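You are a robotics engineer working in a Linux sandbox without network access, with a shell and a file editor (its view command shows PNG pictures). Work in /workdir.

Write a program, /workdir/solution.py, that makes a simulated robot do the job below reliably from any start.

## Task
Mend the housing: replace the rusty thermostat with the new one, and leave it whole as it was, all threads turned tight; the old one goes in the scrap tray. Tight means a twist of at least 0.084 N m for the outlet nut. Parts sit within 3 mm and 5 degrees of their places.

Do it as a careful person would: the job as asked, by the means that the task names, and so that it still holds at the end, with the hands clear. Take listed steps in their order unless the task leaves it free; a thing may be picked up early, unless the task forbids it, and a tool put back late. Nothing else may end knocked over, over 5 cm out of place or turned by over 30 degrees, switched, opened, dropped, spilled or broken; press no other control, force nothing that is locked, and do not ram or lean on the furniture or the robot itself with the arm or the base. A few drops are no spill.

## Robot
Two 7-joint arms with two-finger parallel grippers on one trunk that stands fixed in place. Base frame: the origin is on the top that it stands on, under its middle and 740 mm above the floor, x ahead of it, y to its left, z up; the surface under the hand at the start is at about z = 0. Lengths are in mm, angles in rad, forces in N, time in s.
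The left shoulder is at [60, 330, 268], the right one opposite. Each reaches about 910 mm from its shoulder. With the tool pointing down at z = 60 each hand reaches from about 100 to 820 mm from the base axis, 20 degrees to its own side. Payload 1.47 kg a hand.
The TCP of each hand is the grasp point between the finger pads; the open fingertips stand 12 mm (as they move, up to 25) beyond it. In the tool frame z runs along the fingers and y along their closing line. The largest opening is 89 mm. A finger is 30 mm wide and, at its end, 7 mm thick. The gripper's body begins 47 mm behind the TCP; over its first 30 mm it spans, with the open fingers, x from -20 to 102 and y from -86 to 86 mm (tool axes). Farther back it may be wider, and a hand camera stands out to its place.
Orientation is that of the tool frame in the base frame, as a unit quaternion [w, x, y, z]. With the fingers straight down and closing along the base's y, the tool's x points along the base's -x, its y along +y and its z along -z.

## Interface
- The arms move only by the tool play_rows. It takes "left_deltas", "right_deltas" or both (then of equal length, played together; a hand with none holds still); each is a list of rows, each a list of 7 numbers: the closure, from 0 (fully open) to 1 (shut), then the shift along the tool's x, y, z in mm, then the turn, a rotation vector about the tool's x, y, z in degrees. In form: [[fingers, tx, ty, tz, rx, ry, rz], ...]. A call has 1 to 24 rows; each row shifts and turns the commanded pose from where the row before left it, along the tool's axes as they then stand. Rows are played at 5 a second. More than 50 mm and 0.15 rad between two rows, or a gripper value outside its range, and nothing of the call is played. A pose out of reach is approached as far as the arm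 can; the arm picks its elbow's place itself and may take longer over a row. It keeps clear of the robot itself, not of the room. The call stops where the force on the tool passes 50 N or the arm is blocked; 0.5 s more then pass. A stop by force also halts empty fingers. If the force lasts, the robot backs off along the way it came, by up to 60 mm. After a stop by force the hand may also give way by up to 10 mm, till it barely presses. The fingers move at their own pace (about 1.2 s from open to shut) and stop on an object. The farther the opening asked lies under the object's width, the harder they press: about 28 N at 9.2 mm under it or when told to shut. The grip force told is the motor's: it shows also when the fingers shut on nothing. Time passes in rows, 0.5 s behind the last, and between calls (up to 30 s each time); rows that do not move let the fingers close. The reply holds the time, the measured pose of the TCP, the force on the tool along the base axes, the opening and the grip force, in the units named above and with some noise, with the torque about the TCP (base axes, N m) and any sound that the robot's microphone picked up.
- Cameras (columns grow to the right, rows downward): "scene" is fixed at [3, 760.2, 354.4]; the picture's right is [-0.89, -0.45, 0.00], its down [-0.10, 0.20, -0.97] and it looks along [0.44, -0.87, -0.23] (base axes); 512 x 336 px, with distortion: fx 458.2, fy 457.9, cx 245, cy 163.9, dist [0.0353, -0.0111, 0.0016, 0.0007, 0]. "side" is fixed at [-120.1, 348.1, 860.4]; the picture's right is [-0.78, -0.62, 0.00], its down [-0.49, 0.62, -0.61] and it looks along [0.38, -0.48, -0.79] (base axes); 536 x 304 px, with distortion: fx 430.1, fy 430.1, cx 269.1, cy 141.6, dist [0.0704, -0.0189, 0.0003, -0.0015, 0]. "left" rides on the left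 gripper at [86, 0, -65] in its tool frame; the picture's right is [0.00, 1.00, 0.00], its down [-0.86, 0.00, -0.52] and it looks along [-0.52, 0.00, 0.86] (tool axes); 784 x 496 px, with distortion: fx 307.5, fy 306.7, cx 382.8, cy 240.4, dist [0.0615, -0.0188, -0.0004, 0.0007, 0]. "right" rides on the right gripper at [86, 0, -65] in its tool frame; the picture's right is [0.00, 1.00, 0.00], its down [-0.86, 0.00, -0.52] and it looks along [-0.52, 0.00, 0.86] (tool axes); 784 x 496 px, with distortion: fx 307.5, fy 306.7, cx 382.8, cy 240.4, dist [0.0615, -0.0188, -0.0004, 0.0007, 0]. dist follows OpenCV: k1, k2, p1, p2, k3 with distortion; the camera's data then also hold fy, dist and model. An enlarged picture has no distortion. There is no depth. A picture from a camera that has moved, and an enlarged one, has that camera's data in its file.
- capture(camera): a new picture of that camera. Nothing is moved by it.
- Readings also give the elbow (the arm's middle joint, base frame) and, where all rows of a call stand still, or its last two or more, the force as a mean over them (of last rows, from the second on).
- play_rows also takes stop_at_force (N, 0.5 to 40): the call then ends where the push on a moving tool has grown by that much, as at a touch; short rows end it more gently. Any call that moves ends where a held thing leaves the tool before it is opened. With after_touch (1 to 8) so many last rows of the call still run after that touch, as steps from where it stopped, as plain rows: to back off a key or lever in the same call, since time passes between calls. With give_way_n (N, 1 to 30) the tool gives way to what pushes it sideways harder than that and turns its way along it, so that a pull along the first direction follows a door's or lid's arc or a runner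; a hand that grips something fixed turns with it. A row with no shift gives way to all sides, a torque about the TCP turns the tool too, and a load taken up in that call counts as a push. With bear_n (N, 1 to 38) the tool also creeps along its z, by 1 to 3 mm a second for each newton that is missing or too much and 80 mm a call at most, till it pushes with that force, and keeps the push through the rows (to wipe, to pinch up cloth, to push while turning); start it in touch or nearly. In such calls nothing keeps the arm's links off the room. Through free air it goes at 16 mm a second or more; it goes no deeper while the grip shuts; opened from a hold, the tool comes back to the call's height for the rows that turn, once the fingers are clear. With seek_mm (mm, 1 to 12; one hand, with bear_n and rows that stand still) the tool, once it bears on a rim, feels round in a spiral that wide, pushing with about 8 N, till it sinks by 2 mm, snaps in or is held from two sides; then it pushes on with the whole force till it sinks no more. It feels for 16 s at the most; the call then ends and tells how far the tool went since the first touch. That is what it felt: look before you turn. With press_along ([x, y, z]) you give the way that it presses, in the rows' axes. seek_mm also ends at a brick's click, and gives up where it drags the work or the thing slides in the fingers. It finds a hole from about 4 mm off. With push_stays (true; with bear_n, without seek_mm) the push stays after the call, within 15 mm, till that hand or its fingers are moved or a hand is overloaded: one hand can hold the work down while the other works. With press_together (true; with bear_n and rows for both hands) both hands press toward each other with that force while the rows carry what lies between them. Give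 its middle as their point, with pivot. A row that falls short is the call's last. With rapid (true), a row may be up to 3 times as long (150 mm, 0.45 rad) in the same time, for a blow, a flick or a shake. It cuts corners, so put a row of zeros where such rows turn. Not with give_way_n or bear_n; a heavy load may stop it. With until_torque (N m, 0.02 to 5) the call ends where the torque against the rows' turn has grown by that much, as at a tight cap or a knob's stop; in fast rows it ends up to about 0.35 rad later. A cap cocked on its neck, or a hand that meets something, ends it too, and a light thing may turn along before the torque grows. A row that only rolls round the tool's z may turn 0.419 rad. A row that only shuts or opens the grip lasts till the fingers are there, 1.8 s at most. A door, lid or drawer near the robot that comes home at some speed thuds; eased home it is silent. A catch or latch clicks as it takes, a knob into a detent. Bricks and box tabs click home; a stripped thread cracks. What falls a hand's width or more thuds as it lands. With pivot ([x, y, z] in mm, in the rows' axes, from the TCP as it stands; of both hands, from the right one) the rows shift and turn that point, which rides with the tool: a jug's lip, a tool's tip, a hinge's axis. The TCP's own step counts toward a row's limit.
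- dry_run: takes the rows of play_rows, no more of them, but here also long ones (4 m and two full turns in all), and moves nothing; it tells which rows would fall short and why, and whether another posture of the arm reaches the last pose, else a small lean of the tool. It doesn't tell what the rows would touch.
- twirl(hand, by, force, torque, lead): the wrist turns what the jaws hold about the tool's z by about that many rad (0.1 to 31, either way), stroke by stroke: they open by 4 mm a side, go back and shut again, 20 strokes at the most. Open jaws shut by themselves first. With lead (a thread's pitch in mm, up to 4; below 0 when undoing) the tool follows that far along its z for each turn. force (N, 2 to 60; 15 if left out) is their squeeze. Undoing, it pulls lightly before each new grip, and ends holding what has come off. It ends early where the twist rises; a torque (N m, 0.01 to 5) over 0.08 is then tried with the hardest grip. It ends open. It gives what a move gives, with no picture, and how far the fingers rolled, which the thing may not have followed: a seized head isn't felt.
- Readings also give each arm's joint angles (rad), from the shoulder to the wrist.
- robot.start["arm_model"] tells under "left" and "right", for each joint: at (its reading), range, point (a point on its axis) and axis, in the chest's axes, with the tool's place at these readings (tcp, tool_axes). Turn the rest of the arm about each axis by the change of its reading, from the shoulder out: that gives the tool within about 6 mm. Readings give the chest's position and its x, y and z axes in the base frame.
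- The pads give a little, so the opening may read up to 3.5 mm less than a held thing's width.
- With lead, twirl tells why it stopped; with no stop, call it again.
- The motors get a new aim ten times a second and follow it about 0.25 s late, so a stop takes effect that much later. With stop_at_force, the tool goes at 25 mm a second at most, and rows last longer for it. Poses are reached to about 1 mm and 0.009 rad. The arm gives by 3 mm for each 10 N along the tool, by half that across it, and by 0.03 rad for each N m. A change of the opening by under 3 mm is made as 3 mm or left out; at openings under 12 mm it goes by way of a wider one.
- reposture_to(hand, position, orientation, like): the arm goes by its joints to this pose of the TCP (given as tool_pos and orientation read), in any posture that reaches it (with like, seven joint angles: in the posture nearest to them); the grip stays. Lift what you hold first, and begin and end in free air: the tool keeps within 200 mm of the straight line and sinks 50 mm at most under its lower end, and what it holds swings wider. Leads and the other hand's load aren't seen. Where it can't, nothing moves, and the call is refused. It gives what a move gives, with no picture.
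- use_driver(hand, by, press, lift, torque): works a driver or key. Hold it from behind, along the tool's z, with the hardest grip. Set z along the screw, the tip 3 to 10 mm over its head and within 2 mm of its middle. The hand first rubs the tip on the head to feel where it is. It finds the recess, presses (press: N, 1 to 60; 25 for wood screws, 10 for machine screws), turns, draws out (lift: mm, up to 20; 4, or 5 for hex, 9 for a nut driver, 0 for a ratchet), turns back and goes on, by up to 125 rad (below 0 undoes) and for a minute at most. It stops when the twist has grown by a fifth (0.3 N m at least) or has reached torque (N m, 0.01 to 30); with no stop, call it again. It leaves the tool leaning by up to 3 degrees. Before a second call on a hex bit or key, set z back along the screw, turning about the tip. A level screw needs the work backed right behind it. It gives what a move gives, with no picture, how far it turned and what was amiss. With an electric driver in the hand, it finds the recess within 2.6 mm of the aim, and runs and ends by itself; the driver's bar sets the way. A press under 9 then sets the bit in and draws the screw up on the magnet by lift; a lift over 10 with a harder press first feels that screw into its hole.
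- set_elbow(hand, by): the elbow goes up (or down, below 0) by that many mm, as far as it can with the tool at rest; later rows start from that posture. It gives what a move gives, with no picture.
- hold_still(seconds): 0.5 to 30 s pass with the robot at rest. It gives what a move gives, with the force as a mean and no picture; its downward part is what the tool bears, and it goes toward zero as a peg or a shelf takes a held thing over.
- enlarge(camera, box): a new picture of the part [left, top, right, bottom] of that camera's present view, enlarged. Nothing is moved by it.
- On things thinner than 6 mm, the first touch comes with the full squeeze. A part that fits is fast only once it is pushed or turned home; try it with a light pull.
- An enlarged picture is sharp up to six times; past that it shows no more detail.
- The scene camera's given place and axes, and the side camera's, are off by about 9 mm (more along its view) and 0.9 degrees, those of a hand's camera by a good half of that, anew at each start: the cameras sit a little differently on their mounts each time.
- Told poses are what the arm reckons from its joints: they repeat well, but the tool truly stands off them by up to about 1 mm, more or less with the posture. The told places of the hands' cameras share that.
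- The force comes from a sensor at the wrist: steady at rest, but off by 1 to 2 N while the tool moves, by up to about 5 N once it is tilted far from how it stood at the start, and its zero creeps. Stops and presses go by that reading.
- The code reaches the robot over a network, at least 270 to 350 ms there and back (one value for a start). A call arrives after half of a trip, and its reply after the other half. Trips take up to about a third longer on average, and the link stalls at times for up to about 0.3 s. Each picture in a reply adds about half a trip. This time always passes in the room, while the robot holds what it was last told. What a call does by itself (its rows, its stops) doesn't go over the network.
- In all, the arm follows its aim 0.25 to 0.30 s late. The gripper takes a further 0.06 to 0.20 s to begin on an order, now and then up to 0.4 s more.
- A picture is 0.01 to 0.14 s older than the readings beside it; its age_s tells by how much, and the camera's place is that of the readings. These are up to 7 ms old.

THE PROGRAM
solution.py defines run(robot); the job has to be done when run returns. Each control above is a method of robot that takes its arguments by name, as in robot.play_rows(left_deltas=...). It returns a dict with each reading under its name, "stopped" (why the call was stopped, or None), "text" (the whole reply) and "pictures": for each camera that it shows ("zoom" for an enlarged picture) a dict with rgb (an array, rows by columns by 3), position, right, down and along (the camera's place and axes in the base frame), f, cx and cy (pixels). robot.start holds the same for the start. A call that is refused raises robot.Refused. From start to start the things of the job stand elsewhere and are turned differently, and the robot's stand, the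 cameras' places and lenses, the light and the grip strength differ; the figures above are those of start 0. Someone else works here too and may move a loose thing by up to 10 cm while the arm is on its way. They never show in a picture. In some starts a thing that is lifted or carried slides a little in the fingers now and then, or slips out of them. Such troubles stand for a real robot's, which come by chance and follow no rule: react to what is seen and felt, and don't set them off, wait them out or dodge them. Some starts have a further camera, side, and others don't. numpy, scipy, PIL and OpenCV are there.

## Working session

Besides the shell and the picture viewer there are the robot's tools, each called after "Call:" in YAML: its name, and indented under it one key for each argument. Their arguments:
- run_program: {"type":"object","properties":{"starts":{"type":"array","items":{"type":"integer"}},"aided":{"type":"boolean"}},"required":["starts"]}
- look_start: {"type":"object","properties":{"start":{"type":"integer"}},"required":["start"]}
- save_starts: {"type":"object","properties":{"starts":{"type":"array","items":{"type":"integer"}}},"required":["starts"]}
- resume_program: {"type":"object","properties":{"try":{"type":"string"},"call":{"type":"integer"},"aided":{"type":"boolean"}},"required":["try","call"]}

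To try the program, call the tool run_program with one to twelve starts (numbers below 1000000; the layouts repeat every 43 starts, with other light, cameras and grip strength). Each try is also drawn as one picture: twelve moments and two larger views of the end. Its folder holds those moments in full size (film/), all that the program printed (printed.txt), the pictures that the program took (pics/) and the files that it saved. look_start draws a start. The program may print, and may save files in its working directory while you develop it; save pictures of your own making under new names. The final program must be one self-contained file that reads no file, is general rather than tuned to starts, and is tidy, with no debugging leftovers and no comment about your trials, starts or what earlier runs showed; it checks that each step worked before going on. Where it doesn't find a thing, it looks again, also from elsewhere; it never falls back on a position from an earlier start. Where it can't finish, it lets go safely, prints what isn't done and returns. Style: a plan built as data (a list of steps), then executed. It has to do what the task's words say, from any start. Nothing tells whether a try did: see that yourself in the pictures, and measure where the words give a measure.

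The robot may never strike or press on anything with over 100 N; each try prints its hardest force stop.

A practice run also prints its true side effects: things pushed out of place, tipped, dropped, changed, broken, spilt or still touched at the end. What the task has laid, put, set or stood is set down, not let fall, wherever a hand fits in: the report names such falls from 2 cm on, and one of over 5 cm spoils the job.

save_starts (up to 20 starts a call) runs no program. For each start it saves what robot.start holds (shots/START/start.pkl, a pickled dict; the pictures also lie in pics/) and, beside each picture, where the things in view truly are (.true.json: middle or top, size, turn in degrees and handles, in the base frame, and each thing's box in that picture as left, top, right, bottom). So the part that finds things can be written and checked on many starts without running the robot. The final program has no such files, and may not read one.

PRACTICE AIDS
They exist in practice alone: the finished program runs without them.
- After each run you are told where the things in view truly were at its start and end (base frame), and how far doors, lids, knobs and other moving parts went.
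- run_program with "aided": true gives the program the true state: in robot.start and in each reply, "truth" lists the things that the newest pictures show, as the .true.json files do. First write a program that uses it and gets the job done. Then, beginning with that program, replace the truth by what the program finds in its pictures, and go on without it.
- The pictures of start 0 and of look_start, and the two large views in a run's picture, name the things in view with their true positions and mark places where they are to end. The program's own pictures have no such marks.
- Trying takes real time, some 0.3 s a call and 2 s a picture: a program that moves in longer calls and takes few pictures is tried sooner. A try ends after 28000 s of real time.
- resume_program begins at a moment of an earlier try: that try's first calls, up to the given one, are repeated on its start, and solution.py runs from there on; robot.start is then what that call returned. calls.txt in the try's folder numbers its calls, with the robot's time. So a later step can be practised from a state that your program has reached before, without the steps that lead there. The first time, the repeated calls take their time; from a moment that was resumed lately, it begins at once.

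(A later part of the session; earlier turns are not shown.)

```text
truly, at the start (base frame, mm): new thermostat middle [332.0, 224.0, 21.0], turned 135.0 degrees; outlet gasket middle [218.0, 50.0, 64.0], turned -90.0 degrees; water outlet middle [246.0, 50.0, 102.0], turned -90.0 degrees; outlet nut middle [230.0, 99.0, 90.0], turned -90.0 degrees; outlet nut middle [230.0, 1.0, 90.0], turned -90.0 degrees; scrap tray top [260.0, -270.0, 4.0], turned -90.0 degrees; thermostat leaflet middle [535.0, 74.0, 133.0], turned -90.0 degrees; thermostat housing middle [226.0, 50.0, 49.0], turned -90.0 degrees; spares board middle [240.0, 340.0, 17.0], turned -90.0 degrees; scrap tray middle [260.0, -270.0, 15.0], turned -90.0 degrees
truly, at the end (base frame, mm): new thermostat middle [332.0, 224.0, 21.0], turned 135.0 degrees; outlet gasket middle [218.0, 50.0, 64.0], turned -90.0 degrees; water outlet middle [246.0, 50.0, 102.0], turned -90.0 degrees; outlet nut middle [230.0, 99.0, 90.0], turned -90.0 degrees; outlet nut middle [230.0, 1.0, 90.0], turned -90.0 degrees; scrap tray top [260.0, -270.0, 4.0], turned -90.0 degrees; thermostat housing middle [226.0, 50.0, 49.0], turned -90.0 degrees; thermostat leaflet middle [535.0, 74.0, 133.0], turned -90.0 degrees; spares board middle [240.0, 340.0, 17.0], turned -90.0 degrees; scrap tray middle [260.0, -270.0, 15.0], turned -90.0 degrees

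           fit model [235.3 61.2 2.8 y-163.0 t0.2] sup 0.17 moved [ 2.46  0.87 -3.43]
           fit model [223.1 52.1 -1.2 y-89.4 t0.7] sup 0.74 moved [-0.02 -0.   -0.01]
           fit new thermostat [323.7 226.1 -2.2 y135.8 t0.1] sup 0.86 moved [ 0.01  0.08 -0.11]
           fit new thermostat [323.2 224.4 -0.5 y27.9 t0.0] sup 0.58 moved [ 0.12  0.38 -0.47]
           fit new thermostat [333.4 227.2 -5.6 y127.0 t0.0] sup 0.20 moved [ 0.5  -0.31 -1.58]
           fit scrap tray [317.5 303.0 5.4 y56.2 t0.0] sup 0.09 moved [0.31 0.62 5.35]
           fit scrap tray [283.7 188.5 -4.2 y89.8 t0.0] sup 0.15 moved [0.18 0.45 3.79]
           fit scrap tray [246.2 217.8 6.9 y42.1 t0.0] sup 0.19 moved [-1.44  0.84  5.08]
  29.4 #10 l move<travel<calibrate        [223.1 52.1 215.0 y-119.6 t0.0] told-cmd [-0.24  0.51 -0.37] F [-0.3, 0.3, 0.0] Tz 0.0 w 88.8 q7 111 el [-34, 379, 545]
       #11 look err [ 0.36  0.97 -0.7   0.07 -0.04  0.05] <new thermostat [332.0, 224.0, 21.0] 135.0 0> <outlet gasket [218.0, 50.0, 64.0] -90.0 0> <water outlet [246.0, 50.0, 102.0] -90.0 0> <outlet nut [230.0, 99.0, 90.0] -90.0 0> <outlet nut [230.0, 1.0, 90.0] -90.0 0> <thermostat housing [226.0, 50.0, 49.0] -90.0 0>
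           fit model [232.0 44.6 -1.7 y-89.5 t0.4] sup 0.72 moved [ 0.06 -0.02  0.17]
           fit model [206.1 68.5 2.7 y-61.2 t0.2] sup 0.06 moved [-1.58  1.77 -1.67]
           fit model [208.7 75.5 -19.4 y-29.4 t0.0] sup 0.15 moved [-0.59 -0.84 -4.15]
           fit model [232.0 44.6 -1.7 y-89.5 t0.4] sup 0.72 moved [ 0.01 -0.02  0.02]
           fit new thermostat [223.8 -202.4 -1.3 y0.8 t0.0] sup 0.19 moved [-0.28 -0.41  5.28]
           fit new thermostat [216.2 -226.1 -4.7 y124.3 t0.1] sup 0.24 moved [ 0.37  0.35 -5.1 ]
           fit new thermostat [214.1 -240.9 -12.3 y141.2 t0.1] sup 0.25 moved [-0.87  0.7  -6.06]
           fit scrap tray [263.7 -278.7 0.1 y0.4 t0.2] sup 0.89 moved [-2.8   0.41  0.55]
           fit scrap tray [263.2 -243.0 9.3 y28.8 t0.1] sup 0.16 moved [-0.74  0.35 -1.91]
           fit scrap tray [266.5 -273.4 4.7 y2.3 t0.2] sup 0.75 moved [ 0.16 -0.97  1.3 ]
done: calibrate the hand camera
MOUNT [-4.09 -1.79 -3.29] [ 0.22  0.05 -1.12] [230.0 51.0 0.0 y-88.5 t0.0] {'housing': ('[230.0 51.0 0.0 y-88.5 t0.0]', 0.8), 'new thermostat': ('[333.3 231.8 0.0 y139.7 t0.0]', 0.91), 'scrap tray': ('[266.7 -260.0 0.0 y90.4 t0.0]', 0.96)}
=== STEP 3 take off the first nut after call 11 t 29.4 cpu 13
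STOPPED HERE 11
END 29.4 11 pics 5 cpu 12.862269775

start 31: the program ran to its end; ended at 51 s after 14 calls; force stops 0; side effects: none; picture: runs/012_start31/film.png
truly, at the start (base frame, mm): new thermostat middle [263.0, 97.0, 22.0], turned -63.0 degrees; outlet gasket middle [450.0, 18.0, 64.0], turned 0.0 degrees; water outlet middle [450.0, 46.0, 102.0], turned 0.0 degrees; outlet nut middle [401.0, 30.0, 90.0], turned 0.0 degrees; outlet nut middle [499.0, 30.0, 90.0], turned 0.0 degrees; scrap tray top [770.0, 60.0, 4.0], turned 0.0 degrees; thermostat leaflet middle [485.0, 303.0, 133.0], turned -8.0 degrees; thermostat housing middle [450.0, 26.0, 49.0], turned 0.0 degrees; spares board middle [149.0, 121.0, 17.0], turned 17.0 degrees
truly, at the end (base frame, mm): new thermostat middle [263.0, 97.0, 22.0], turned -63.0 degrees; outlet gasket middle [450.0, 18.0, 64.0], turned 0.0 degrees; water outlet middle [450.0, 46.0, 102.0], turned 0.0 degrees; outlet nut middle [401.0, 30.0, 90.0], turned 0.0 degrees; outlet nut middle [499.0, 30.0, 90.0], turned 0.0 degrees; scrap tray top [770.0, 60.0, 4.0], turned 0.0 degrees; thermostat housing middle [450.0, 26.0, 49.0], turned 0.0 degrees; thermostat leaflet middle [485.0, 303.0, 133.0], turned -8.0 degrees; spares board middle [149.0, 121.0, 17.0], turned 17.0 degrees; scrap tray middle [770.0, 60.0, 15.0], turned 0.0 degrees
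9  0.01]
           fit model [462.4 22.8 4.5 y-44.9 t0.2] sup 0.08 moved [ 0.96 -0.86 -2.52]
           fit model [432.1 51.9 13.6 y-16.8 t0.3] sup 0.14 moved [ 0.92  1.63 -1.38]
           fit model [445.3 29.8 -4.8 y-0.5 t0.5] sup 0.78 moved [-0.01  0.02  0.01]
           fit new thermostat [275.0 93.6 3.9 y43.6 t0.0] sup 0.33 moved [ 0.19  0.03 -0.57]
           fit new thermostat [268.3 100.6 -3.3 y151.3 t0.0] sup 0.31 moved [-0.12  0.17  0.42]
           fit new thermostat [245.7 99.9 -8.3 y96.6 t0.0] sup 0.34 moved [ 0.11 -0.32  0.33]
           fit scrap tray [232.1 27.2 -7.6 y32.5 t0.0] sup 0.10 moved [ 0.59 -0.64 -6.6 ]
           fit scrap tray [297.3 75.6 9.7 y4.3 t0.1] sup 0.17 moved [ 1.01  1.11 -1.76]
           fit scrap tray [185.2 90.3 13.6 y45.5 t0.1] sup 0.21 moved [-0.3   0.68  4.08]
  50.2 #13 r move<travel<calibrate        [445.4 29.8 215.0 y103.1 t0.0] told-cmd [ 0.75 -0.7  -0.02] F [0.8, -0.1, -0.2] Tz 0.0 w 88.8 q7 108 el [97, -205, 536]
       #14 look err [ 0.32 -0.12  0.35  0.2   0.04 -0.19] <new thermostat [263.0, 97.0, 22.0] -63.0 64> <outlet gasket [450.0, 18.0, 64.0] 0.0 0> <water outlet [450.0, 46.0, 102.0] 0.0 0> <outlet nut [401.0, 30.0, 90.0] 0.0 0> <outlet nut [499.0, 30.0, 90.0] 0.0 0> <thermostat housing [450.0, 26.0, 49.0] 0.0 0>
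           fit model [452.0 34.6 -4.5 y-0.5 t0.5] sup 0.77 moved [0.07 0.03 0.1 ]
           fit model [522.2 175.2 4.1 y148.9 t0.0] sup 0.20 moved [ 0.61 -0.41  1.58]
           fit model [465.2 32.6 1.6 y-10.5 t0.2] sup 0.14 moved [-0.05  1.86 -4.11]
           fit model [452.0 34.6 -4.5 y-0.5 t0.5] sup 0.77 moved [0.01 0.02 0.01]
           fit new thermostat [260.2 99.2 -12.2 y13.1 t0.0] sup 0.38 moved [ 0.08 -0.11 -0.41]
           fit new thermostat [699.5 11.5 0.8 y87.7 t0.0] sup 0.19 moved [-0.25 -0.71 -3.31]
           fit new thermostat [721.5 114.8 -5.5 y139.1 t0.0] sup 0.37 moved [-1.23  0.93 -3.67]
           fit scrap tray [771.9 61.4 1.1 y89.3 t0.4] sup 0.93 moved [ 0.34  0.22 -0.03]
           fit scrap tray [705.9 61.7 -2.2 y93.8 t0.1] sup 0.13 moved [-0.06  0.72  3.01]
           fit scrap tray [750.9 63.8 -1.2 y1.8 t0.1] sup 0.31 moved [ 0.27 -1.22  2.49]
done: calibrate the hand camera
MOUNT [-2.14 -0.42 -5.94] [ 0.1   1.26 -1.08] [450.1 30.2 0.0 y1.1 t0.0] {'housing': ('[450.1 30.2 0.0 y1.1 t0.0]', 0.76), 'scrap tray': ('[778.6 51.6 0.0 y89.4 t0.0]', 0.94)}
=== STEP 3 take off the first nut after call 14 t 50.2 cpu 13
STOPPED HERE 14
END 50.2 14 pics 5 cpu 13.380828781

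start 32: the program ran to its end; ended at 58 s after 17 calls; force stops 0; side effects: none; picture: runs/012_start32/film.png
truly, at the start (base frame, mm): new thermostat middle [249.0, 254.0, 21.0], turned 162.0 degrees; outlet gasket middle [550.0, 18.0, 64.0], turned 0.0 degrees; water outlet middle [550.0, 46.0, 102.0], turned 0.0 degrees; outlet nut middle [501.0, 30.0, 90.0], turned 0.0 degrees; outlet nut middle [599.0, 30.0, 90.0], turned 0.0 degrees; scrap tray top [870.0, 60.0, 4.0], turned 0.0 degrees; spares board middle [260.0, 40.0, 17.0], turned 0.0 degrees; thermostat leaflet middle [591.0, 277.0, 133.0], turned 6.0 degrees; thermostat housing middle [550.0, 26.0, 49.0], turned 0.0 degrees
truly, at the end (base frame, mm): new thermostat middle [249.0, 254.0, 21.0], turned 162.0 degrees; outlet gasket middle [550.0, 18.0, 64.0], turned 0.0 degrees; water outlet middle [550.0, 46.0, 102.0], turned 0.0 degrees; outlet nut middle [501.0, 30.0, 90.0], turned 0.0 degrees; outlet nut middle [599.0, 30.0, 90.0], turned 0.0 degrees; scrap tray top [870.0, 60.0, 4.0], turned 0.0 degrees; thermostat housing middle [550.0, 26.0, 49.0], turned 0.0 degrees; thermostat leaflet middle [591.0, 277.0, 133.0], turned 6.0 degrees; spares board middle [260.0, 40.0, 17.0], turned 0.0 degrees; scrap tray middle [870.0, 60.0, 15.0], turned 0.0 degrees
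d [-0.97 -0.02  2.49]
           fit model [533.3 172.9 -5.9 y134.1 t0.1] sup 0.06 moved [-0.41  1.71  1.04]
           fit model [547.3 28.4 -5.7 y0.1 t0.4] sup 0.67 moved [-0.01  0.01  0.01]
           fit new thermostat [247.8 252.1 -2.5 y161.6 t0.1] sup 0.62 moved [-0.12  0.05 -0.12]
           fit new thermostat [244.2 253.7 -4.9 y161.8 t0.0] sup 0.62 moved [ 0.04 -0.01  0.04]
           fit new thermostat [241.7 254.8 -6.6 y161.8 t0.1] sup 0.61 moved [ 0.16 -0.17  0.01]
           fit scrap tray [203.1 316.8 -0.3 y-7.7 t0.0] sup 0.23 moved [ 0.16  0.2  -0.17]
           fit scrap tray [232.7 329.5 -10.7 y45.8 t0.1] sup 0.16 moved [-0.03 -0.56 -2.25]
           fit scrap tray [474.9 -308.1 -6.5 y49.0 t0.0] sup 0.02 moved [ 0.23 -0.2   2.4 ]
  57.5 #16 r move<travel<calibrate        [547.3 28.4 215.0 y96.3 t0.0] told-cmd [ 1.01 -0.85  1.13] F [0.2, 0.3, 0.4] Tz 0.0 w 88.9 q7 88 el [141, -72, 392]
       #17 look err [ 0.51 -0.07  1.24  0.13 -0.23 -0.22] <new thermostat [249.0, 254.0, 21.0] 162.0 0> <outlet gasket [550.0, 18.0, 64.0] 0.0 0> <water outlet [550.0, 46.0, 102.0] 0.0 0> <outlet nut [501.0, 30.0, 90.0] 0.0 0> <outlet nut [599.0, 30.0, 90.0] 0.0 0> <thermostat housing [550.0, 26.0, 49.0] 0.0 0>
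           fit model [546.9 31.1 -5.3 y-0.0 t0.1] sup 0.70 moved [-0.01 -0.03 -0.01]
           fit model [598.9 168.1 -6.2 y-146.8 t0.1] sup 0.17 moved [ 1.16 -1.21 -0.72]
           fit model [526.9 142.9 -12.3 y122.8 t0.1] sup 0.11 moved [ 0.75 -1.45 -5.06]
           fit model [546.9 31.1 -5.3 y-0.0 t0.1] sup 0.70 moved [0.   0.01 0.01]
           fit new thermostat [793.2 4.7 2.7 y17.4 t0.0] sup 0.12 moved [-0.01  0.79  0.18]
           fit new thermostat [789.7 107.6 6.9 y5.4 t0.1] sup 0.20 moved [-1.63  1.87 -2.34]
           fit new thermostat [857.4 119.8 -17.3 y117.1 t0.0] sup 0.22 moved [-1.25  1.34 -4.57]
           fit scrap tray [871.0 61.9 -7.8 y-0.1 t0.1] sup 0.81 moved [ 0.24  0.19 -0.32]
           fit scrap tray [845.2 60.8 -4.4 y2.2 t0.0] sup 0.28 moved [ 0.31  1.13 -3.18]
           fit scrap tray [838.9 81.4 -3.2 y26.1 t0.0] sup 0.11 moved [0.68 0.11 5.  ]
done: calibrate the hand camera
MOUNT [ 1.15  1.86 -5.39] [ 0.02 -0.86  1.96] [548.2 29.8 0.0 y-2.1 t0.0] {'housing': ('[548.2 29.8 0.0 y-2.1 t0.0]', 0.7), 'new thermostat': ('[239.7 250.7 0.0 y159.6 t0.0]', 0.92), 'scrap tray': ('[871.5 59.5 0.0 y89.9 t0.0]', 0.94)}
=== STEP 3 take off the first nut after call 17 t 57.5 cpu 16
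STOPPED HERE 17
END 57.5 17 pics 6 cpu 15.963293402
```

```bash
cd /workdir && ls && cat mk.sh && cat src/00_head.py src/10_solids.py
```

```text
D.json
D2.json
__pycache__
dims.py
dv.py
eng.py
lib0.py
lib1.py
mk.sh
mont.py
pics
runs
shots
solution.py
src
start0
summ.py
t1.py
t2.py
t3.py
t4.py
t5.py
t6.py
t7.py
t8.py
t9.py
tools.py
# usage: sh mk.sh [final | 'python lines']
cat src/00_head.py src/10_solids.py src/20_view.py src/25_parts.py src/30_arm.py src/40_job.py > eng.py
if [ "$1" = final ]; then cp eng.py solution.py; else cat eng.py src/90_debug.py > solution.py; printf '%s\n' "$1" >> solution.py; fi
python3 -c "import solution"
"""Replace the rusty thermostat of the housing with the new one.

One arm does the job with its hand camera. Parts are found by their colours and
then measured by fitting the edges of simple solid models to the pictures.
Lengths are in mm, angles in degrees, and a pose is a 4 x 4 matrix.
"""
import dataclasses
import functools
import math

import cv2
import numpy as np
from scipy.optimize import least_squares
from scipy.spatial.transform import Rotation


# ---------------------------------------------------------------- poses

def pose_of(position=(0, 0, 0), turn=(0, 0, 0)):
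    """The pose with this position and rotation vector."""
    pose = np.eye(4)
    pose[:3, :3] = Rotation.from_rotvec(turn, degrees=True).as_matrix()
    pose[:3, 3] = position
    return pose


def upright(x, y, z, yaw=0.0):
    return pose_of((x, y, z), (0, 0, yaw))


def pointing_down(position, yaw, pitch=0.0):
    """A tool pose; at yaw 0 the camera is on the -x side, and pitch leans the fingers to it."""
    return upright(*position, yaw) @ pose_of(turn=(0, 180 + pitch, 0))


def shifted(pose, dx=0.0, dy=0.0, dz=0.0):
    return pose_of((dx, dy, dz)) @ pose


def nudged(pose, step):
    """The pose shifted by step[:3] and turned about its own origin by step[3:], in base axes."""
    moved = pose_of(turn=step[3:6]) @ pose
    moved[:3, 3] = pose[:3, 3] + step[:3]
    return moved


def inverse(pose):
    return np.linalg.inv(pose)


def apply(pose, points):
    return np.asarray(points, float) @ pose[:3, :3].T + pose[:3, 3]


def turn_of(pose):
    return Rotation.from_matrix(pose[:3, :3]).as_rotvec(degrees=True)


def yaw_of(pose):
    return math.degrees(math.atan2(-pose[0, 1], pose[1, 1]))


def tilt_of(pose):
    return math.degrees(math.acos(np.clip(pose[2, 2], -1, 1)))


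def wrap(angle, period=360.0):
    return (angle + period / 2) % period - period / 2


def length(vector):
    return float(np.linalg.norm(vector))


def unit(vectors):
    return vectors / (np.linalg.norm(vectors, axis=-1, keepdims=True) + 1e-12)


def apart(a, b):
    """The level distance between two poses."""
    return length(a[:2, 3] - b[:2, 3])


# ---------------------------------------------------------------- models of the parts

STUD = 49.0
STUD_TOP = 98.5


def ring(z, *circles, sides=40):
    """The outline at height z that is drawn tight round circles (x, y, radius)."""
    angles = (np.arange(sides) + 0.5) * 2 * math.pi / sides
    ways = np.c_[np.cos(angles), np.sin(angles)]
    circles = np.array(circles, float)
    outer = circles[np.argmax(ways @ circles[:, :2].T + circles[:, 2], axis=1)]
    radii = outer[:, 2:] / math.cos(math.pi / sides)
    return np.c_[outer[:, :2] + radii * ways, np.full(sides, float(z))]


def oblong(z, x0, x1, y0, y1, radius=0.0):
    corners = [(x, y, radius) for x in (x0 + radius, x1 - radius) for y in (y0 + radius, y1 - radius)]
    if radius:
        return ring(z, *corners, sides=24)
    return np.array([(x1, y1, z), (x0, y1, z), (x0, y0, z), (x1, y0, z)], float)


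def edge_points(starts, ends, faces_a, faces_b, sharp):
    """Rows of point, direction, the two faces' normals and sharpness, about 2 mm apart."""
    counts = np.maximum(1, np.round(np.linalg.norm(ends - starts, axis=1) / 2.03)).astype(int)
    index = np.repeat(np.arange(len(starts)), counts)
    share = np.concatenate([(np.arange(n) + 0.5) / n for n in counts])[:, None]
    way = (ends - starts)[index]
    sharp = np.broadcast_to(sharp, len(starts))
    return np.c_[starts[index] + share * way, unit(way), faces_a[index], faces_b[index], sharp[index]]


class Model:
    """Convex solids that hide one another, their edges, and patches of colour."""

    def __init__(self, solids=(), edges=None, patches=()):
        self.solids = list(solids)
        self.edges = np.zeros((0, 13)) if edges is None else edges
        self.patches = list(patches)

    def __add__(self, other):
        return Model(self.solids + other.solids, np.r_[self.edges, other.edges], self.patches + other.patches)

    def at(self, pose):
        turn, edges = pose[:3, :3], self.edges.copy()
        edges[:, :12] = (edges[:, :12].reshape(-1, 3) @ turn.T).reshape(-1, 12)
        edges[:, :3] += pose[:3, 3]
        back = inverse(pose)
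        return Model([planes @ back for planes in self.solids], edges,
                     [(colour, apply(pose, points)) for colour, points in self.patches])

    def blind(self):
        """The same solids as a mere screen."""
        return Model(self.solids)

    def plain(self):
        """The same solids and edges without colours."""
        return Model(self.solids, self.edges)

    def hides(self, points, eye):
        hidden = np.zeros(len(points), bool)
        for planes in self.solids:
            height = points @ planes[:, :3].T + planes[:, 3] + 0.1
            rate = (eye - points) @ planes[:, :3].T + 1e-9
            crossing = -height / rate
            enters = np.where(rate < 0, crossing, 0).max(axis=1)
            leaves = np.where(rate > 0, crossing, 1).min(axis=1)
            hidden |= np.maximum(enters, 0) < np.minimum(leaves, 1)
        return hidden

    def outline(self, eye):
        """The edge rows that are seen from a place."""
        sight = unit(eye - self.edges[:, :3])
        a = (self.edges[:, 6:9] * sight).sum(axis=1) > 0
        b = (self.edges[:, 9:12] * sight).sum(axis=1) > 0
        sharp = self.edges[:, 12]
        edges = self.edges[((a != b) & (sharp >= 0)) | (a & b & (sharp > 0))]
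        return edges[~self.hides(edges[:, :3], eye)]


def solid(low, high, rims=(0, 1)):
    """The body between two rings; a rim shows always (1), as an outline only (0) or never (-1)."""
    after = lambda rows: np.roll(rows, -1, axis=0)
    sides = unit(np.cross(after(high) - low, high - after(low)))
    caps = [sign * unit(np.cross(r - r.mean(axis=0), after(r) - r).sum(axis=0))
            for sign, r in ((-1, low), (1, high))]
    normals = np.r_[sides, caps]
    planes = np.c_[normals, -(normals @ np.r_[low, high].T).max(axis=1)]
    edges = [edge_points(r, after(r), sides, np.tile(cap, (len(r), 1)), rim)
             for r, cap, rim in zip((low, high), caps, rims)]
    corner = (sides * after(sides)).sum(axis=1) < 0.7
    edges.append(edge_points(after(low), after(high), sides, after(sides), corner))
    return Model([planes], np.concatenate(edges))


def prism(outline, top, rims=(0, 1)):
    return solid(outline, np.c_[outline[:, :2], np.full(len(outline), float(top))], rims)


def hole(outline):
    """A line on a face that looks up."""
    up = np.tile([0.0, 0.0, 1.0], (len(outline), 1))
    return Model(edges=edge_points(outline, np.roll(outline, -1, axis=0), up, up, 1))


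def patch(colour, *points):
    return Model(patches=[(colour, np.concatenate([np.atleast_2d(p) for p in points]).astype(float))])


def total(models):
    return sum(models, Model())


def dots(z, radius, x=0.0, y=0.0, count=8):
    return ring(z, (x, y, radius), sides=count)


def flange(z):
    return ring(z, (0, 0, 35.9), (-STUD, 0, 11.9), (STUD, 0, 11.9), sides=64)


def stud_model():
    shank = prism(dots(62, 3.8, count=16), 97, (0, 0))
    return shank + solid(dots(97, 3.8, count=16), dots(STUD_TOP, 3, count=16), (-1, 1))


def housing_model():
    """Origin on the table between the studs, x along them, y away from the blue sensor."""
    corners = [(x, y) for x in (-1, 1) for y in (-1, 1)]
    return (prism(oblong(0, -70, 70, -50, 50, 14.5), 11, (-1, 1))
            + total(hole(dots(11, 4.25, 56 * x, 36 * y, 16)) for x, y in corners)
            + prism(dots(11, 32.8, count=40), 50, (-1, -1))
            + prism(flange(50), 62) + hole(dots(62, 27.5, count=40))
            + total(stud_model().at(upright(x, 0, 0)) for x in (-STUD, STUD))
            + prism(dots(30, 7.2, count=20), 57.3).at(pose_of((0, 0, 28), (90, 0, 0)))
            + patch("metal", [(a * x, b * y, 11) for x, y in corners for a, b in ((64, 22), (42, 44))])
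            + patch("table", [(a * x, b * y, 0) for x, y in corners for a, b in ((88, 30), (82, 60), (45, 68))]))


def gasket_model():
    return (prism(flange(0), 3) + hole(dots(3, 22.5, count=32))
            + prism(oblong(0, -12, 12, -60, -20, 5.4), 3, (-1, 1))
            + patch("green", oblong(3, -7, 7, -55, -43)))


def outlet_model():
    section = lambda radius: dots(0, radius, count=32)
    bend = [pose_of((0, 15, 34), (-angle, 0, 0)) @ pose_of((0, -15, 0)) for angle in np.linspace(0, 81.8, 6)]
    path = [pose_of((0, 0, 30.5))] + bend + [bend[-1] @ pose_of((0, 0, 47.7))]
    boss = prism(dots(8, 10.4, count=28), 19.3) + hole(dots(19.3, 4.6, count=20))
    return (prism(flange(0), 8) + total(boss.at(upright(x, 0, 0)) for x in (-STUD, STUD))
            + prism(dots(8, 28.2, count=40), 18.3, (0, 0))
            + solid(dots(18.3, 28.2, count=40), dots(30.5, 15.8, count=40), (-1, -1))
            + total(solid(apply(a, section(15.8)), apply(b, section(15.8)), (-1, -1))
                    for a, b in zip(path, path[1:]))
            + prism(section(16.9), 5, (0, 0)).at(path[-1])
            + patch("metal", [(x, y, 50 + y / 7) for x in (-8, 8) for y in (10, 25, 40, 55)])
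            + patch("metal", [(x * a, y, z) for x in (-1, 1)
                              for a, y, z in ((55, 0, 15), (34, 8, 8), (34, -8, 8), (20, -15, 15))]))


def nut_model():
    return (prism(dots(0, 8.3, count=24), 0.8, (-1, 1)) + prism(dots(0.8, 6.5, count=6), 10)
            + hole(dots(10, 3.8, count=16)))


def thermostat_body():
    return (prism(dots(24.3, 27, count=60), 26.5)
            + solid(dots(26.5, 18.6, count=40), dots(30.5, 16, count=40), (1, 1))
            + prism(dots(0, 16, count=24), 24.3).blind())


def thermostat_model():
    return thermostat_body() + solid(oblong(26.5, -19, 19, -6, 6), oblong(42.2, -13, 13, -6, 6), (-1, 1))


def tray_model():
    return (solid(oblong(0, -73, 73, -73, 73, 11), oblong(27, -75, 75, -75, 75, 11))
            + patch("brass", oblong(15, -60, 60, -60, 60), dots(15, 55))
            + patch("table", oblong(15, -92, 92, -50, 50), oblong(15, -50, 50, -92, 92)))


def blob(colour, z, inner, outer):
    """Patches for a lump of one colour that stands alone on the table."""
    return patch(colour, dots(z, inner), dots(z, inner / 2, count=4)) + patch("table", dots(z, outer, count=12))
```

```bash
cd /workdir && cat src/20_view.py src/25_parts.py
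```

```text
# ---------------------------------------------------------------- pictures

def colour_classes(rgb):
    """For each kind of surface, which pixels have its colour; the table's blue sets the balance."""
    red, green, blue = np.log(cv2.GaussianBlur(rgb, (0, 0), 0.8) + 6).transpose(2, 0, 1)
    warm, leafy, light = red - blue, green - (red + blue) / 2, (red + green + blue) / 3
    lit = light[::4, ::4] > np.percentile(light[::4, ::4], 45)
    bluest = lit & (warm[::4, ::4] <= np.percentile(warm[::4, ::4][lit], 35))
    warm, leafy, light = (a - np.median(a[::4, ::4][bluest]) for a in (warm, leafy, light))
    brass = ((warm > 0.8) & (leafy > 0.1)) | ((warm > 0.5) & (leafy > 0.06) & (light > 0.55))
    glare = rgb.max(axis=2) > 238
    rust = (warm > 0.65) & (leafy < 0.08) & ~brass
    return {"table": (warm < 0.31) & (np.abs(leafy) < 0.12) & (light > -1.4) & (light < 0.55),
            "metal": ((warm > 0.3) & (warm < 0.65) & (np.abs(leafy) < 0.1)) | glare,
            "green": (warm < 0.6) & (leafy > 0.15),
            "brass": brass | glare,
            "rust": rust,
            "low": brass | rust}


class View:
    """A picture with its camera's pose and the things that stand in its way."""

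    def __init__(self, picture, pose, screen, tool=None):
        self.pose, self.screen, self.tool = pose, screen, tool
        self.focal = np.array([picture["f"], picture.get("fy", picture["f"])])
        self.centre = np.array([picture["cx"], picture["cy"]])
        self.dist = np.array(picture.get("dist", np.zeros(5)), float)
        self.rgb = np.asarray(picture["rgb"])
        self.size = np.array(self.rgb.shape[1::-1])
        smooth = cv2.GaussianBlur(self.rgb.astype(np.float32), (0, 0), 0.6)
        self.tone = np.log(smooth + 25)
        self.colours = colour_classes(smooth)

    @property
    def eye(self):
        return self.pose[:3, 3]

    def project(self, points, pose=None):
        """Pixel places; points outside the field of view go far off the picture."""
        pose = self.pose if pose is None else pose
        local = (points - pose[:3, 3]) @ pose[:3, :3]
        depth = np.maximum(local[:, 2], 1e-3)
        x, y = local[:, 0] / depth, local[:, 1] / depth
        k1, k2, p1, p2, _ = self.dist
        r = np.minimum(x * x + y * y, 3.0)
        gain = 1 + k1 * r + k2 * r * r
        x, y = np.clip(x, -9, 9), np.clip(y, -9, 9)
        bent = np.c_[x * gain + 2 * p1 * x * y + p2 * (r + 2 * x * x),
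                     y * gain + 2 * p2 * x * y + p1 * (r + 2 * y * y)]
        return bent * self.focal + self.centre

    def inside(self, pixels, margin=2):
        return ((pixels > margin) & (pixels < self.size - 1 - margin)).all(axis=1)

    def has(self, colour, points, unseen=0.0):
        """1 where a point's pixel has the colour and 0 where not."""
        pixels = self.project(points)
        shown = self.inside(pixels)
        columns, rows = np.round(pixels[shown]).astype(int).T
        found = np.full(len(points), unseen, np.float32)
        found[shown] = np.where(self.covered[rows, columns], unseen, self.colours[colour][rows, columns])
        return found

    def covered(self):
        """The pixels that the hand and its load take up."""
        columns, rows = np.meshgrid(*(np.arange(4, n, 8) for n in self.size))
        pixels = np.c_[columns.ravel(), rows.ravel()].astype(float)
        flat = cv2.undistortPoints(((pixels - self.centre) / self.focal)[:, None], np.eye(3), self.dist)[:, 0]
        far = apply(self.pose, np.c_[flat, np.ones(len(flat))] * 1000)
        mask = self.screen.hides(far, self.eye).reshape(rows.shape).astype(np.uint8)
        return cv2.resize(mask, tuple(self.size), interpolation=cv2.INTER_NEAREST) > 0

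    def contrast(self, pixels, normals, reach):
        """How strongly the colour changes across each line, every half pixel within reach."""
        offsets = np.arange(-reach - 0.5, reach + 0.6, 0.5)
        across = pixels[:, None] + offsets[:, None] * normals[:, None]
        along = (normals[:, ::-1] * (1, -1))[:, None]
        tone = sum(cv2.remap(self.tone, (across + k * along).astype(np.float32), None, cv2.INTER_LINEAR,
                             borderMode=cv2.BORDER_REPLICATE) for k in (-1, 0, 1)) / 3
        change = tone[:, 2:] - tone[:, :-2]
        grey = change.mean(axis=2)
        return np.sqrt(grey ** 2 + 3 * ((change - grey[..., None]) ** 2).sum(axis=2))


class Lines:
    """The edges of a model that a view should show, and the contrast found across them."""

    def __init__(self, view, model, pose, reach, screen):
        edges = model.outline(apply(inverse(pose), view.eye))
        points, ways = apply(pose, edges[:, :3]), edges[:, 3:6] @ pose[:3, :3].T
        pixels = view.project(points)
        along = view.project(points + 0.1 * ways) - pixels
        shown = view.inside(pixels, 4) & (np.linalg.norm(along, axis=1) > 0.02)
        shown[shown] = ~(view.screen + screen).hides(points[shown], view.eye)
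        self.view, self.reach, self.origin = view, reach, pose[:3, 3]
        self.points, self.pixels = points[shown], pixels[shown]
        self.normals = unit(along[shown])[:, ::-1] * (1, -1)
        self.contrast = (view.contrast(self.pixels, self.normals, reach) if shown.any()
                         else np.zeros((0, int(4 * reach + 1))))

    def slopes(self):
        """Pixels across each line for a shift by 1 mm and a turn by 1 degree about each axis."""
        moves = [*np.eye(3), *(np.cross(axis, self.points - self.origin) * math.pi / 180 for axis in np.eye(3))]
        return np.stack([((self.view.project(self.points + 0.1 * move) - self.pixels) * self.normals).sum(axis=1)
                         for move in moves], axis=1) * 10

    def matches(self):
        """For each line, the offset of the likeliest edge in the picture and how clear it is."""
        c = self.contrast
        offsets = np.arange(1, c.shape[1] - 1) * 0.5 - self.reach
        before, middle, after = c[:, :-2], c[:, 1:-1], c[:, 2:]
        peaks = np.where((middle >= before) & (middle > after), middle, 0)
        best = np.argmax(np.sqrt(peaks) * np.exp(-(offsets / self.reach) ** 2), axis=1)
        pick = lambda table: table[np.arange(len(best)), best]
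        bend = np.minimum(pick(before) - 2 * pick(middle) + pick(after), -1e-6)
        fine = np.clip(0.25 * (pick(before) - pick(after)) / bend, -0.25, 0.25)
        return offsets[best] + fine, np.clip((pick(peaks) - 0.02) / 0.06, 0, 1)


def robust_step(slopes, offsets, clarity, spread, drift):
    """The least-squares step that brings lines onto their edges, held by a prior."""
    step = np.zeros(slopes.shape[1])
    for scale in (2.0, 1.2, 0.8, 0.6):
        weights = clarity / (1 + ((offsets - slopes @ step) / scale) ** 2) ** 2
        prior = 1 / np.maximum(spread, 1e-4) ** 2
        step = np.linalg.solve(slopes.T @ (slopes * weights[:, None]) + np.diag(prior),
                               slopes.T @ (weights * offsets) - prior * drift)
    return step


def best_step(lines, spread):
    """The step within the spread that lays the lines on the most contrast."""
    slopes = np.concatenate([l.slopes() for l in lines])
    contrast = np.minimum(np.concatenate([l.contrast for l in lines]), 0.12).astype(np.float32)
    reach, rows = lines[0].reach, np.arange(len(slopes))[:, None]
    random, step = np.random.default_rng(0), np.zeros(6)
    for share in (1.0, 0.5, 0.25, 0.12):
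        blur = cv2.GaussianBlur(contrast, (31, 1), 0.5 + 0.5 * share * reach)
        blur[:, [0, -1]] = contrast.mean()
        trials = np.r_[[step], step + share * spread * random.normal(size=(500, 6))]
        columns = np.clip(np.round(2 * (slopes @ trials.T + reach)), 0, 4 * reach).astype(int)
        step = trials[np.argmax(blur[rows, columns].sum(axis=0))]
    return step


def fit(model, pose, views, spread, screen=Model(), reaches=(14, 6, 3, 2, 2)):
    """Refine a pose on the model's edges. Returns it and the share of the edges that were found.

    spread tells how far off the pose may be: mm along and degrees about the base axes."""
    spread, drift, support = np.array(spread, float), np.zeros(6), 0.0
    for reach in reaches:
        lines = [Lines(view, model, pose, reach, screen) for view in views]
        if sum(len(l.points) for l in lines) < 15:
            return pose, 0.0
        if reach > 4:
            step = best_step(lines, spread * reach / reaches[0])
        else:
            slopes = np.concatenate([l.slopes() for l in lines])
            offsets, clarity = np.concatenate([l.matches() for l in lines], axis=1)
            step = robust_step(slopes, offsets, clarity, spread, drift)
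            support = float(np.mean(clarity * (np.abs(offsets - slopes @ step) < 0.8)))
        pose, drift = nudged(pose, step), drift + step
    return pose, support


def likely_places(view, model, around, radius, yaws, cell, count=3):
    """The upright poses near a place at which the picture best shows the model's colours."""
    margin = int(max(np.abs(points[:, :2]).max() for _, points in model.patches) * 1.5 / cell) + 1
    side = 2 * int(radius / cell) + 1
    steps = (np.arange(side + 2 * margin) - side // 2 - margin) * cell
    xs, ys = np.meshgrid(around[0] + steps, around[1] + steps, indexing="ij")

    @functools.cache
    def layer(colour, z):
        found = view.has(colour, np.c_[xs.ravel(), ys.ravel(), np.full(xs.size, z)], unseen=0.3)
        return cv2.GaussianBlur(found.reshape(xs.shape), (0, 0), 0.6)

    def agreement(colour, points):
        cells = np.round(points[:, :2] / cell).astype(int) + margin
        return sum(layer(colour, 6.0 * round(z / 6))[i:i + side, j:j + side]
                   for (i, j), z in zip(cells, points[:, 2])) / len(points)

    best, best_yaw = np.zeros((side, side)), np.zeros((side, side))
    for yaw in yaws:
        turn = upright(0, 0, 0, yaw)
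        score = math.prod(0.1 + agreement(colour, apply(turn, points)) for colour, points in model.patches)
        best_yaw[score > best] = yaw
        best = np.maximum(best, score)
    places = []
    for _ in range(count):
        i, j = np.unravel_index(np.argmax(best), best.shape)
        if best[i, j] < 0.55 ** len(model.patches):
            break
        places.append(upright(xs[i + margin, 0], ys[0, j + margin], 0, best_yaw[i, j]))
        best[max(0, i - 5):i + 6, max(0, j - 5):j + 6] = 0
    return places


def fingers(opening):
    """The room that the fingers take up, in tool axes."""
    tip = 26 - max(0.0, opening - 30) ** 2 / 300
    inner = opening / 2 - 0.5
    finger = (solid(oblong(-12, -17, 18, inner, inner + 19), oblong(tip, -16, 16, inner, inner + 9))
              + solid(oblong(-47, -20, 22, inner, inner + 52), oblong(-12, -17, 20, inner, inner + 21)))
    return (finger + finger.at(upright(0, 0, 0, 180))).blind()


# ---------------------------------------------------------------- the parts

@dataclasses.dataclass(frozen=True, eq=False)
class Part:
    """A thing of the job. Its grasp is a tool pose in its own axes, its seat a pose in the housing's."""
    name: str
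    model: Model
    period: float = 360.0           # it looks the same when turned by this much
    round: bool = False             # its colours don't tell how it is turned
    radius: float = 70.0            # the room it takes on the table
    seat: np.ndarray = None
    grasp: np.ndarray = None
    width: float = 0.0              # between the shut jaws
    opening: float = 0.0            # of the jaws on the way to it
    hover: float = 45.0             # the height over the grasp at which the fingers are clear of it
    entry: float = 0.0              # the height over its seat at which it first meets the housing


def nut(name, x):
    return Part(name, nut_model() + blob("brass", 5, 5, 16), period=60, round=True, radius=25,
                seat=upright(x, 0, 85), grasp=pointing_down((0, 0, 26.5), 90), width=13, opening=24, hover=25, entry=13.5)


def thermostat(name, colour):
    return Part(name, thermostat_model() + blob(colour, 24, 17, 40), period=180, round=True, radius=45,
                seat=upright(0, 0, 35), grasp=pointing_down((0, 0, 56.3), 0), width=12, opening=30, entry=3)


HOUSING = Part("housing", housing_model())
TRAY = Part("scrap tray", tray_model(), period=90)
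NUTS = (nut("first nut", -STUD), nut("second nut", STUD))
OUTLET = Part("outlet", outlet_model(), seat=upright(0, 0, 65), grasp=pointing_down((0, 8, 61), 90),
              width=32, opening=52, entry=33.5)
GASKET = Part("gasket", gasket_model(), radius=65, seat=upright(0, 0, 62), grasp=pointing_down((0, -50, 25.6), -90),
              width=24, opening=40, entry=36.5)
RUSTY = thermostat("rusty thermostat", "rust")
NEW = thermostat("new thermostat", "brass")


def colour_share(view, model, pose):
    """How well the least fitting patch of a model shows its colour."""
    return min(float(view.has(colour, apply(pose, points), unseen=0.5).mean()) for colour, points in model.patches)


def recognise(view, part, model, around, radius, screen=Model(), slack=1.0):
    """The upright pose near a place where a part shows best, and how well (0 if nowhere)."""
    yaws = [0] if part.round else np.arange(0, part.period, 7.5)
    best = None, 0.0
    for place in likely_places(view, model, around, radius, yaws, 2.5 if part.radius < 30 else 4):
        turns = np.arange(0, part.period, 20) if part.round else [0]
        spread = (3 + 2 * slack, 3 + 2 * slack, 2 * slack, 0.2, 0.2, 6)
        rough = [fit(model, place @ upright(0, 0, 0, turn), [view], spread, screen, (14, 6, 3)) for turn in turns]
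        pose, _ = max(rough, key=lambda result: result[1])
        pose, support = fit(model, pose, [view], (1, 1, slack, 0.2, 0.2, 3), screen, (5, 3, 2, 2))
        score = support * min(1.0, colour_share(view, model, pose) / 0.45)
        if score > best[1]:
            best = pose, score
    return best


class TableMap:
    """Where pictures have shown the bare table, and where at most something low stands on it."""
    CELL, CORNER, SHAPE = 5.0, np.array([-100.0, -600.0]), (220, 240)

    def __init__(self):
        self.cells = self.CORNER + self.CELL * np.moveaxis(np.indices(self.SHAPE), 0, -1)
        self.bare, self.low = np.zeros(self.SHAPE, bool), np.zeros(self.SHAPE, bool)

    def add(self, view):
        points = np.c_[self.cells.reshape(-1, 2), np.zeros(self.bare.size)]
        near = np.linalg.norm(points - view.eye, axis=1) < 2 * view.eye[2]
        self.bare |= (near & (view.has("table", points) > 0)).reshape(self.SHAPE)
        self.low |= (near & (view.has("low", points) > 0)).reshape(self.SHAPE)

    def disc(self, centre, radius):
        return np.linalg.norm(self.cells - centre[:2], axis=2) < radius

    def room(self, free):
        """For each cell, the distance to the nearest one that isn't free; specks don't count."""
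        free = cv2.morphologyEx(np.pad(free, 3).astype(np.uint8), cv2.MORPH_CLOSE, np.ones((3, 3), np.uint8))
        return self.CELL * cv2.distanceTransform(free, cv2.DIST_L2, 5)[3:-3, 3:-3]

    def at(self, table, places):
        index = np.clip(np.round((places - self.CORNER) / self.CELL).astype(int), 0, np.array(self.SHAPE) - 1)
        return table[index[..., 0], index[..., 1]]
```

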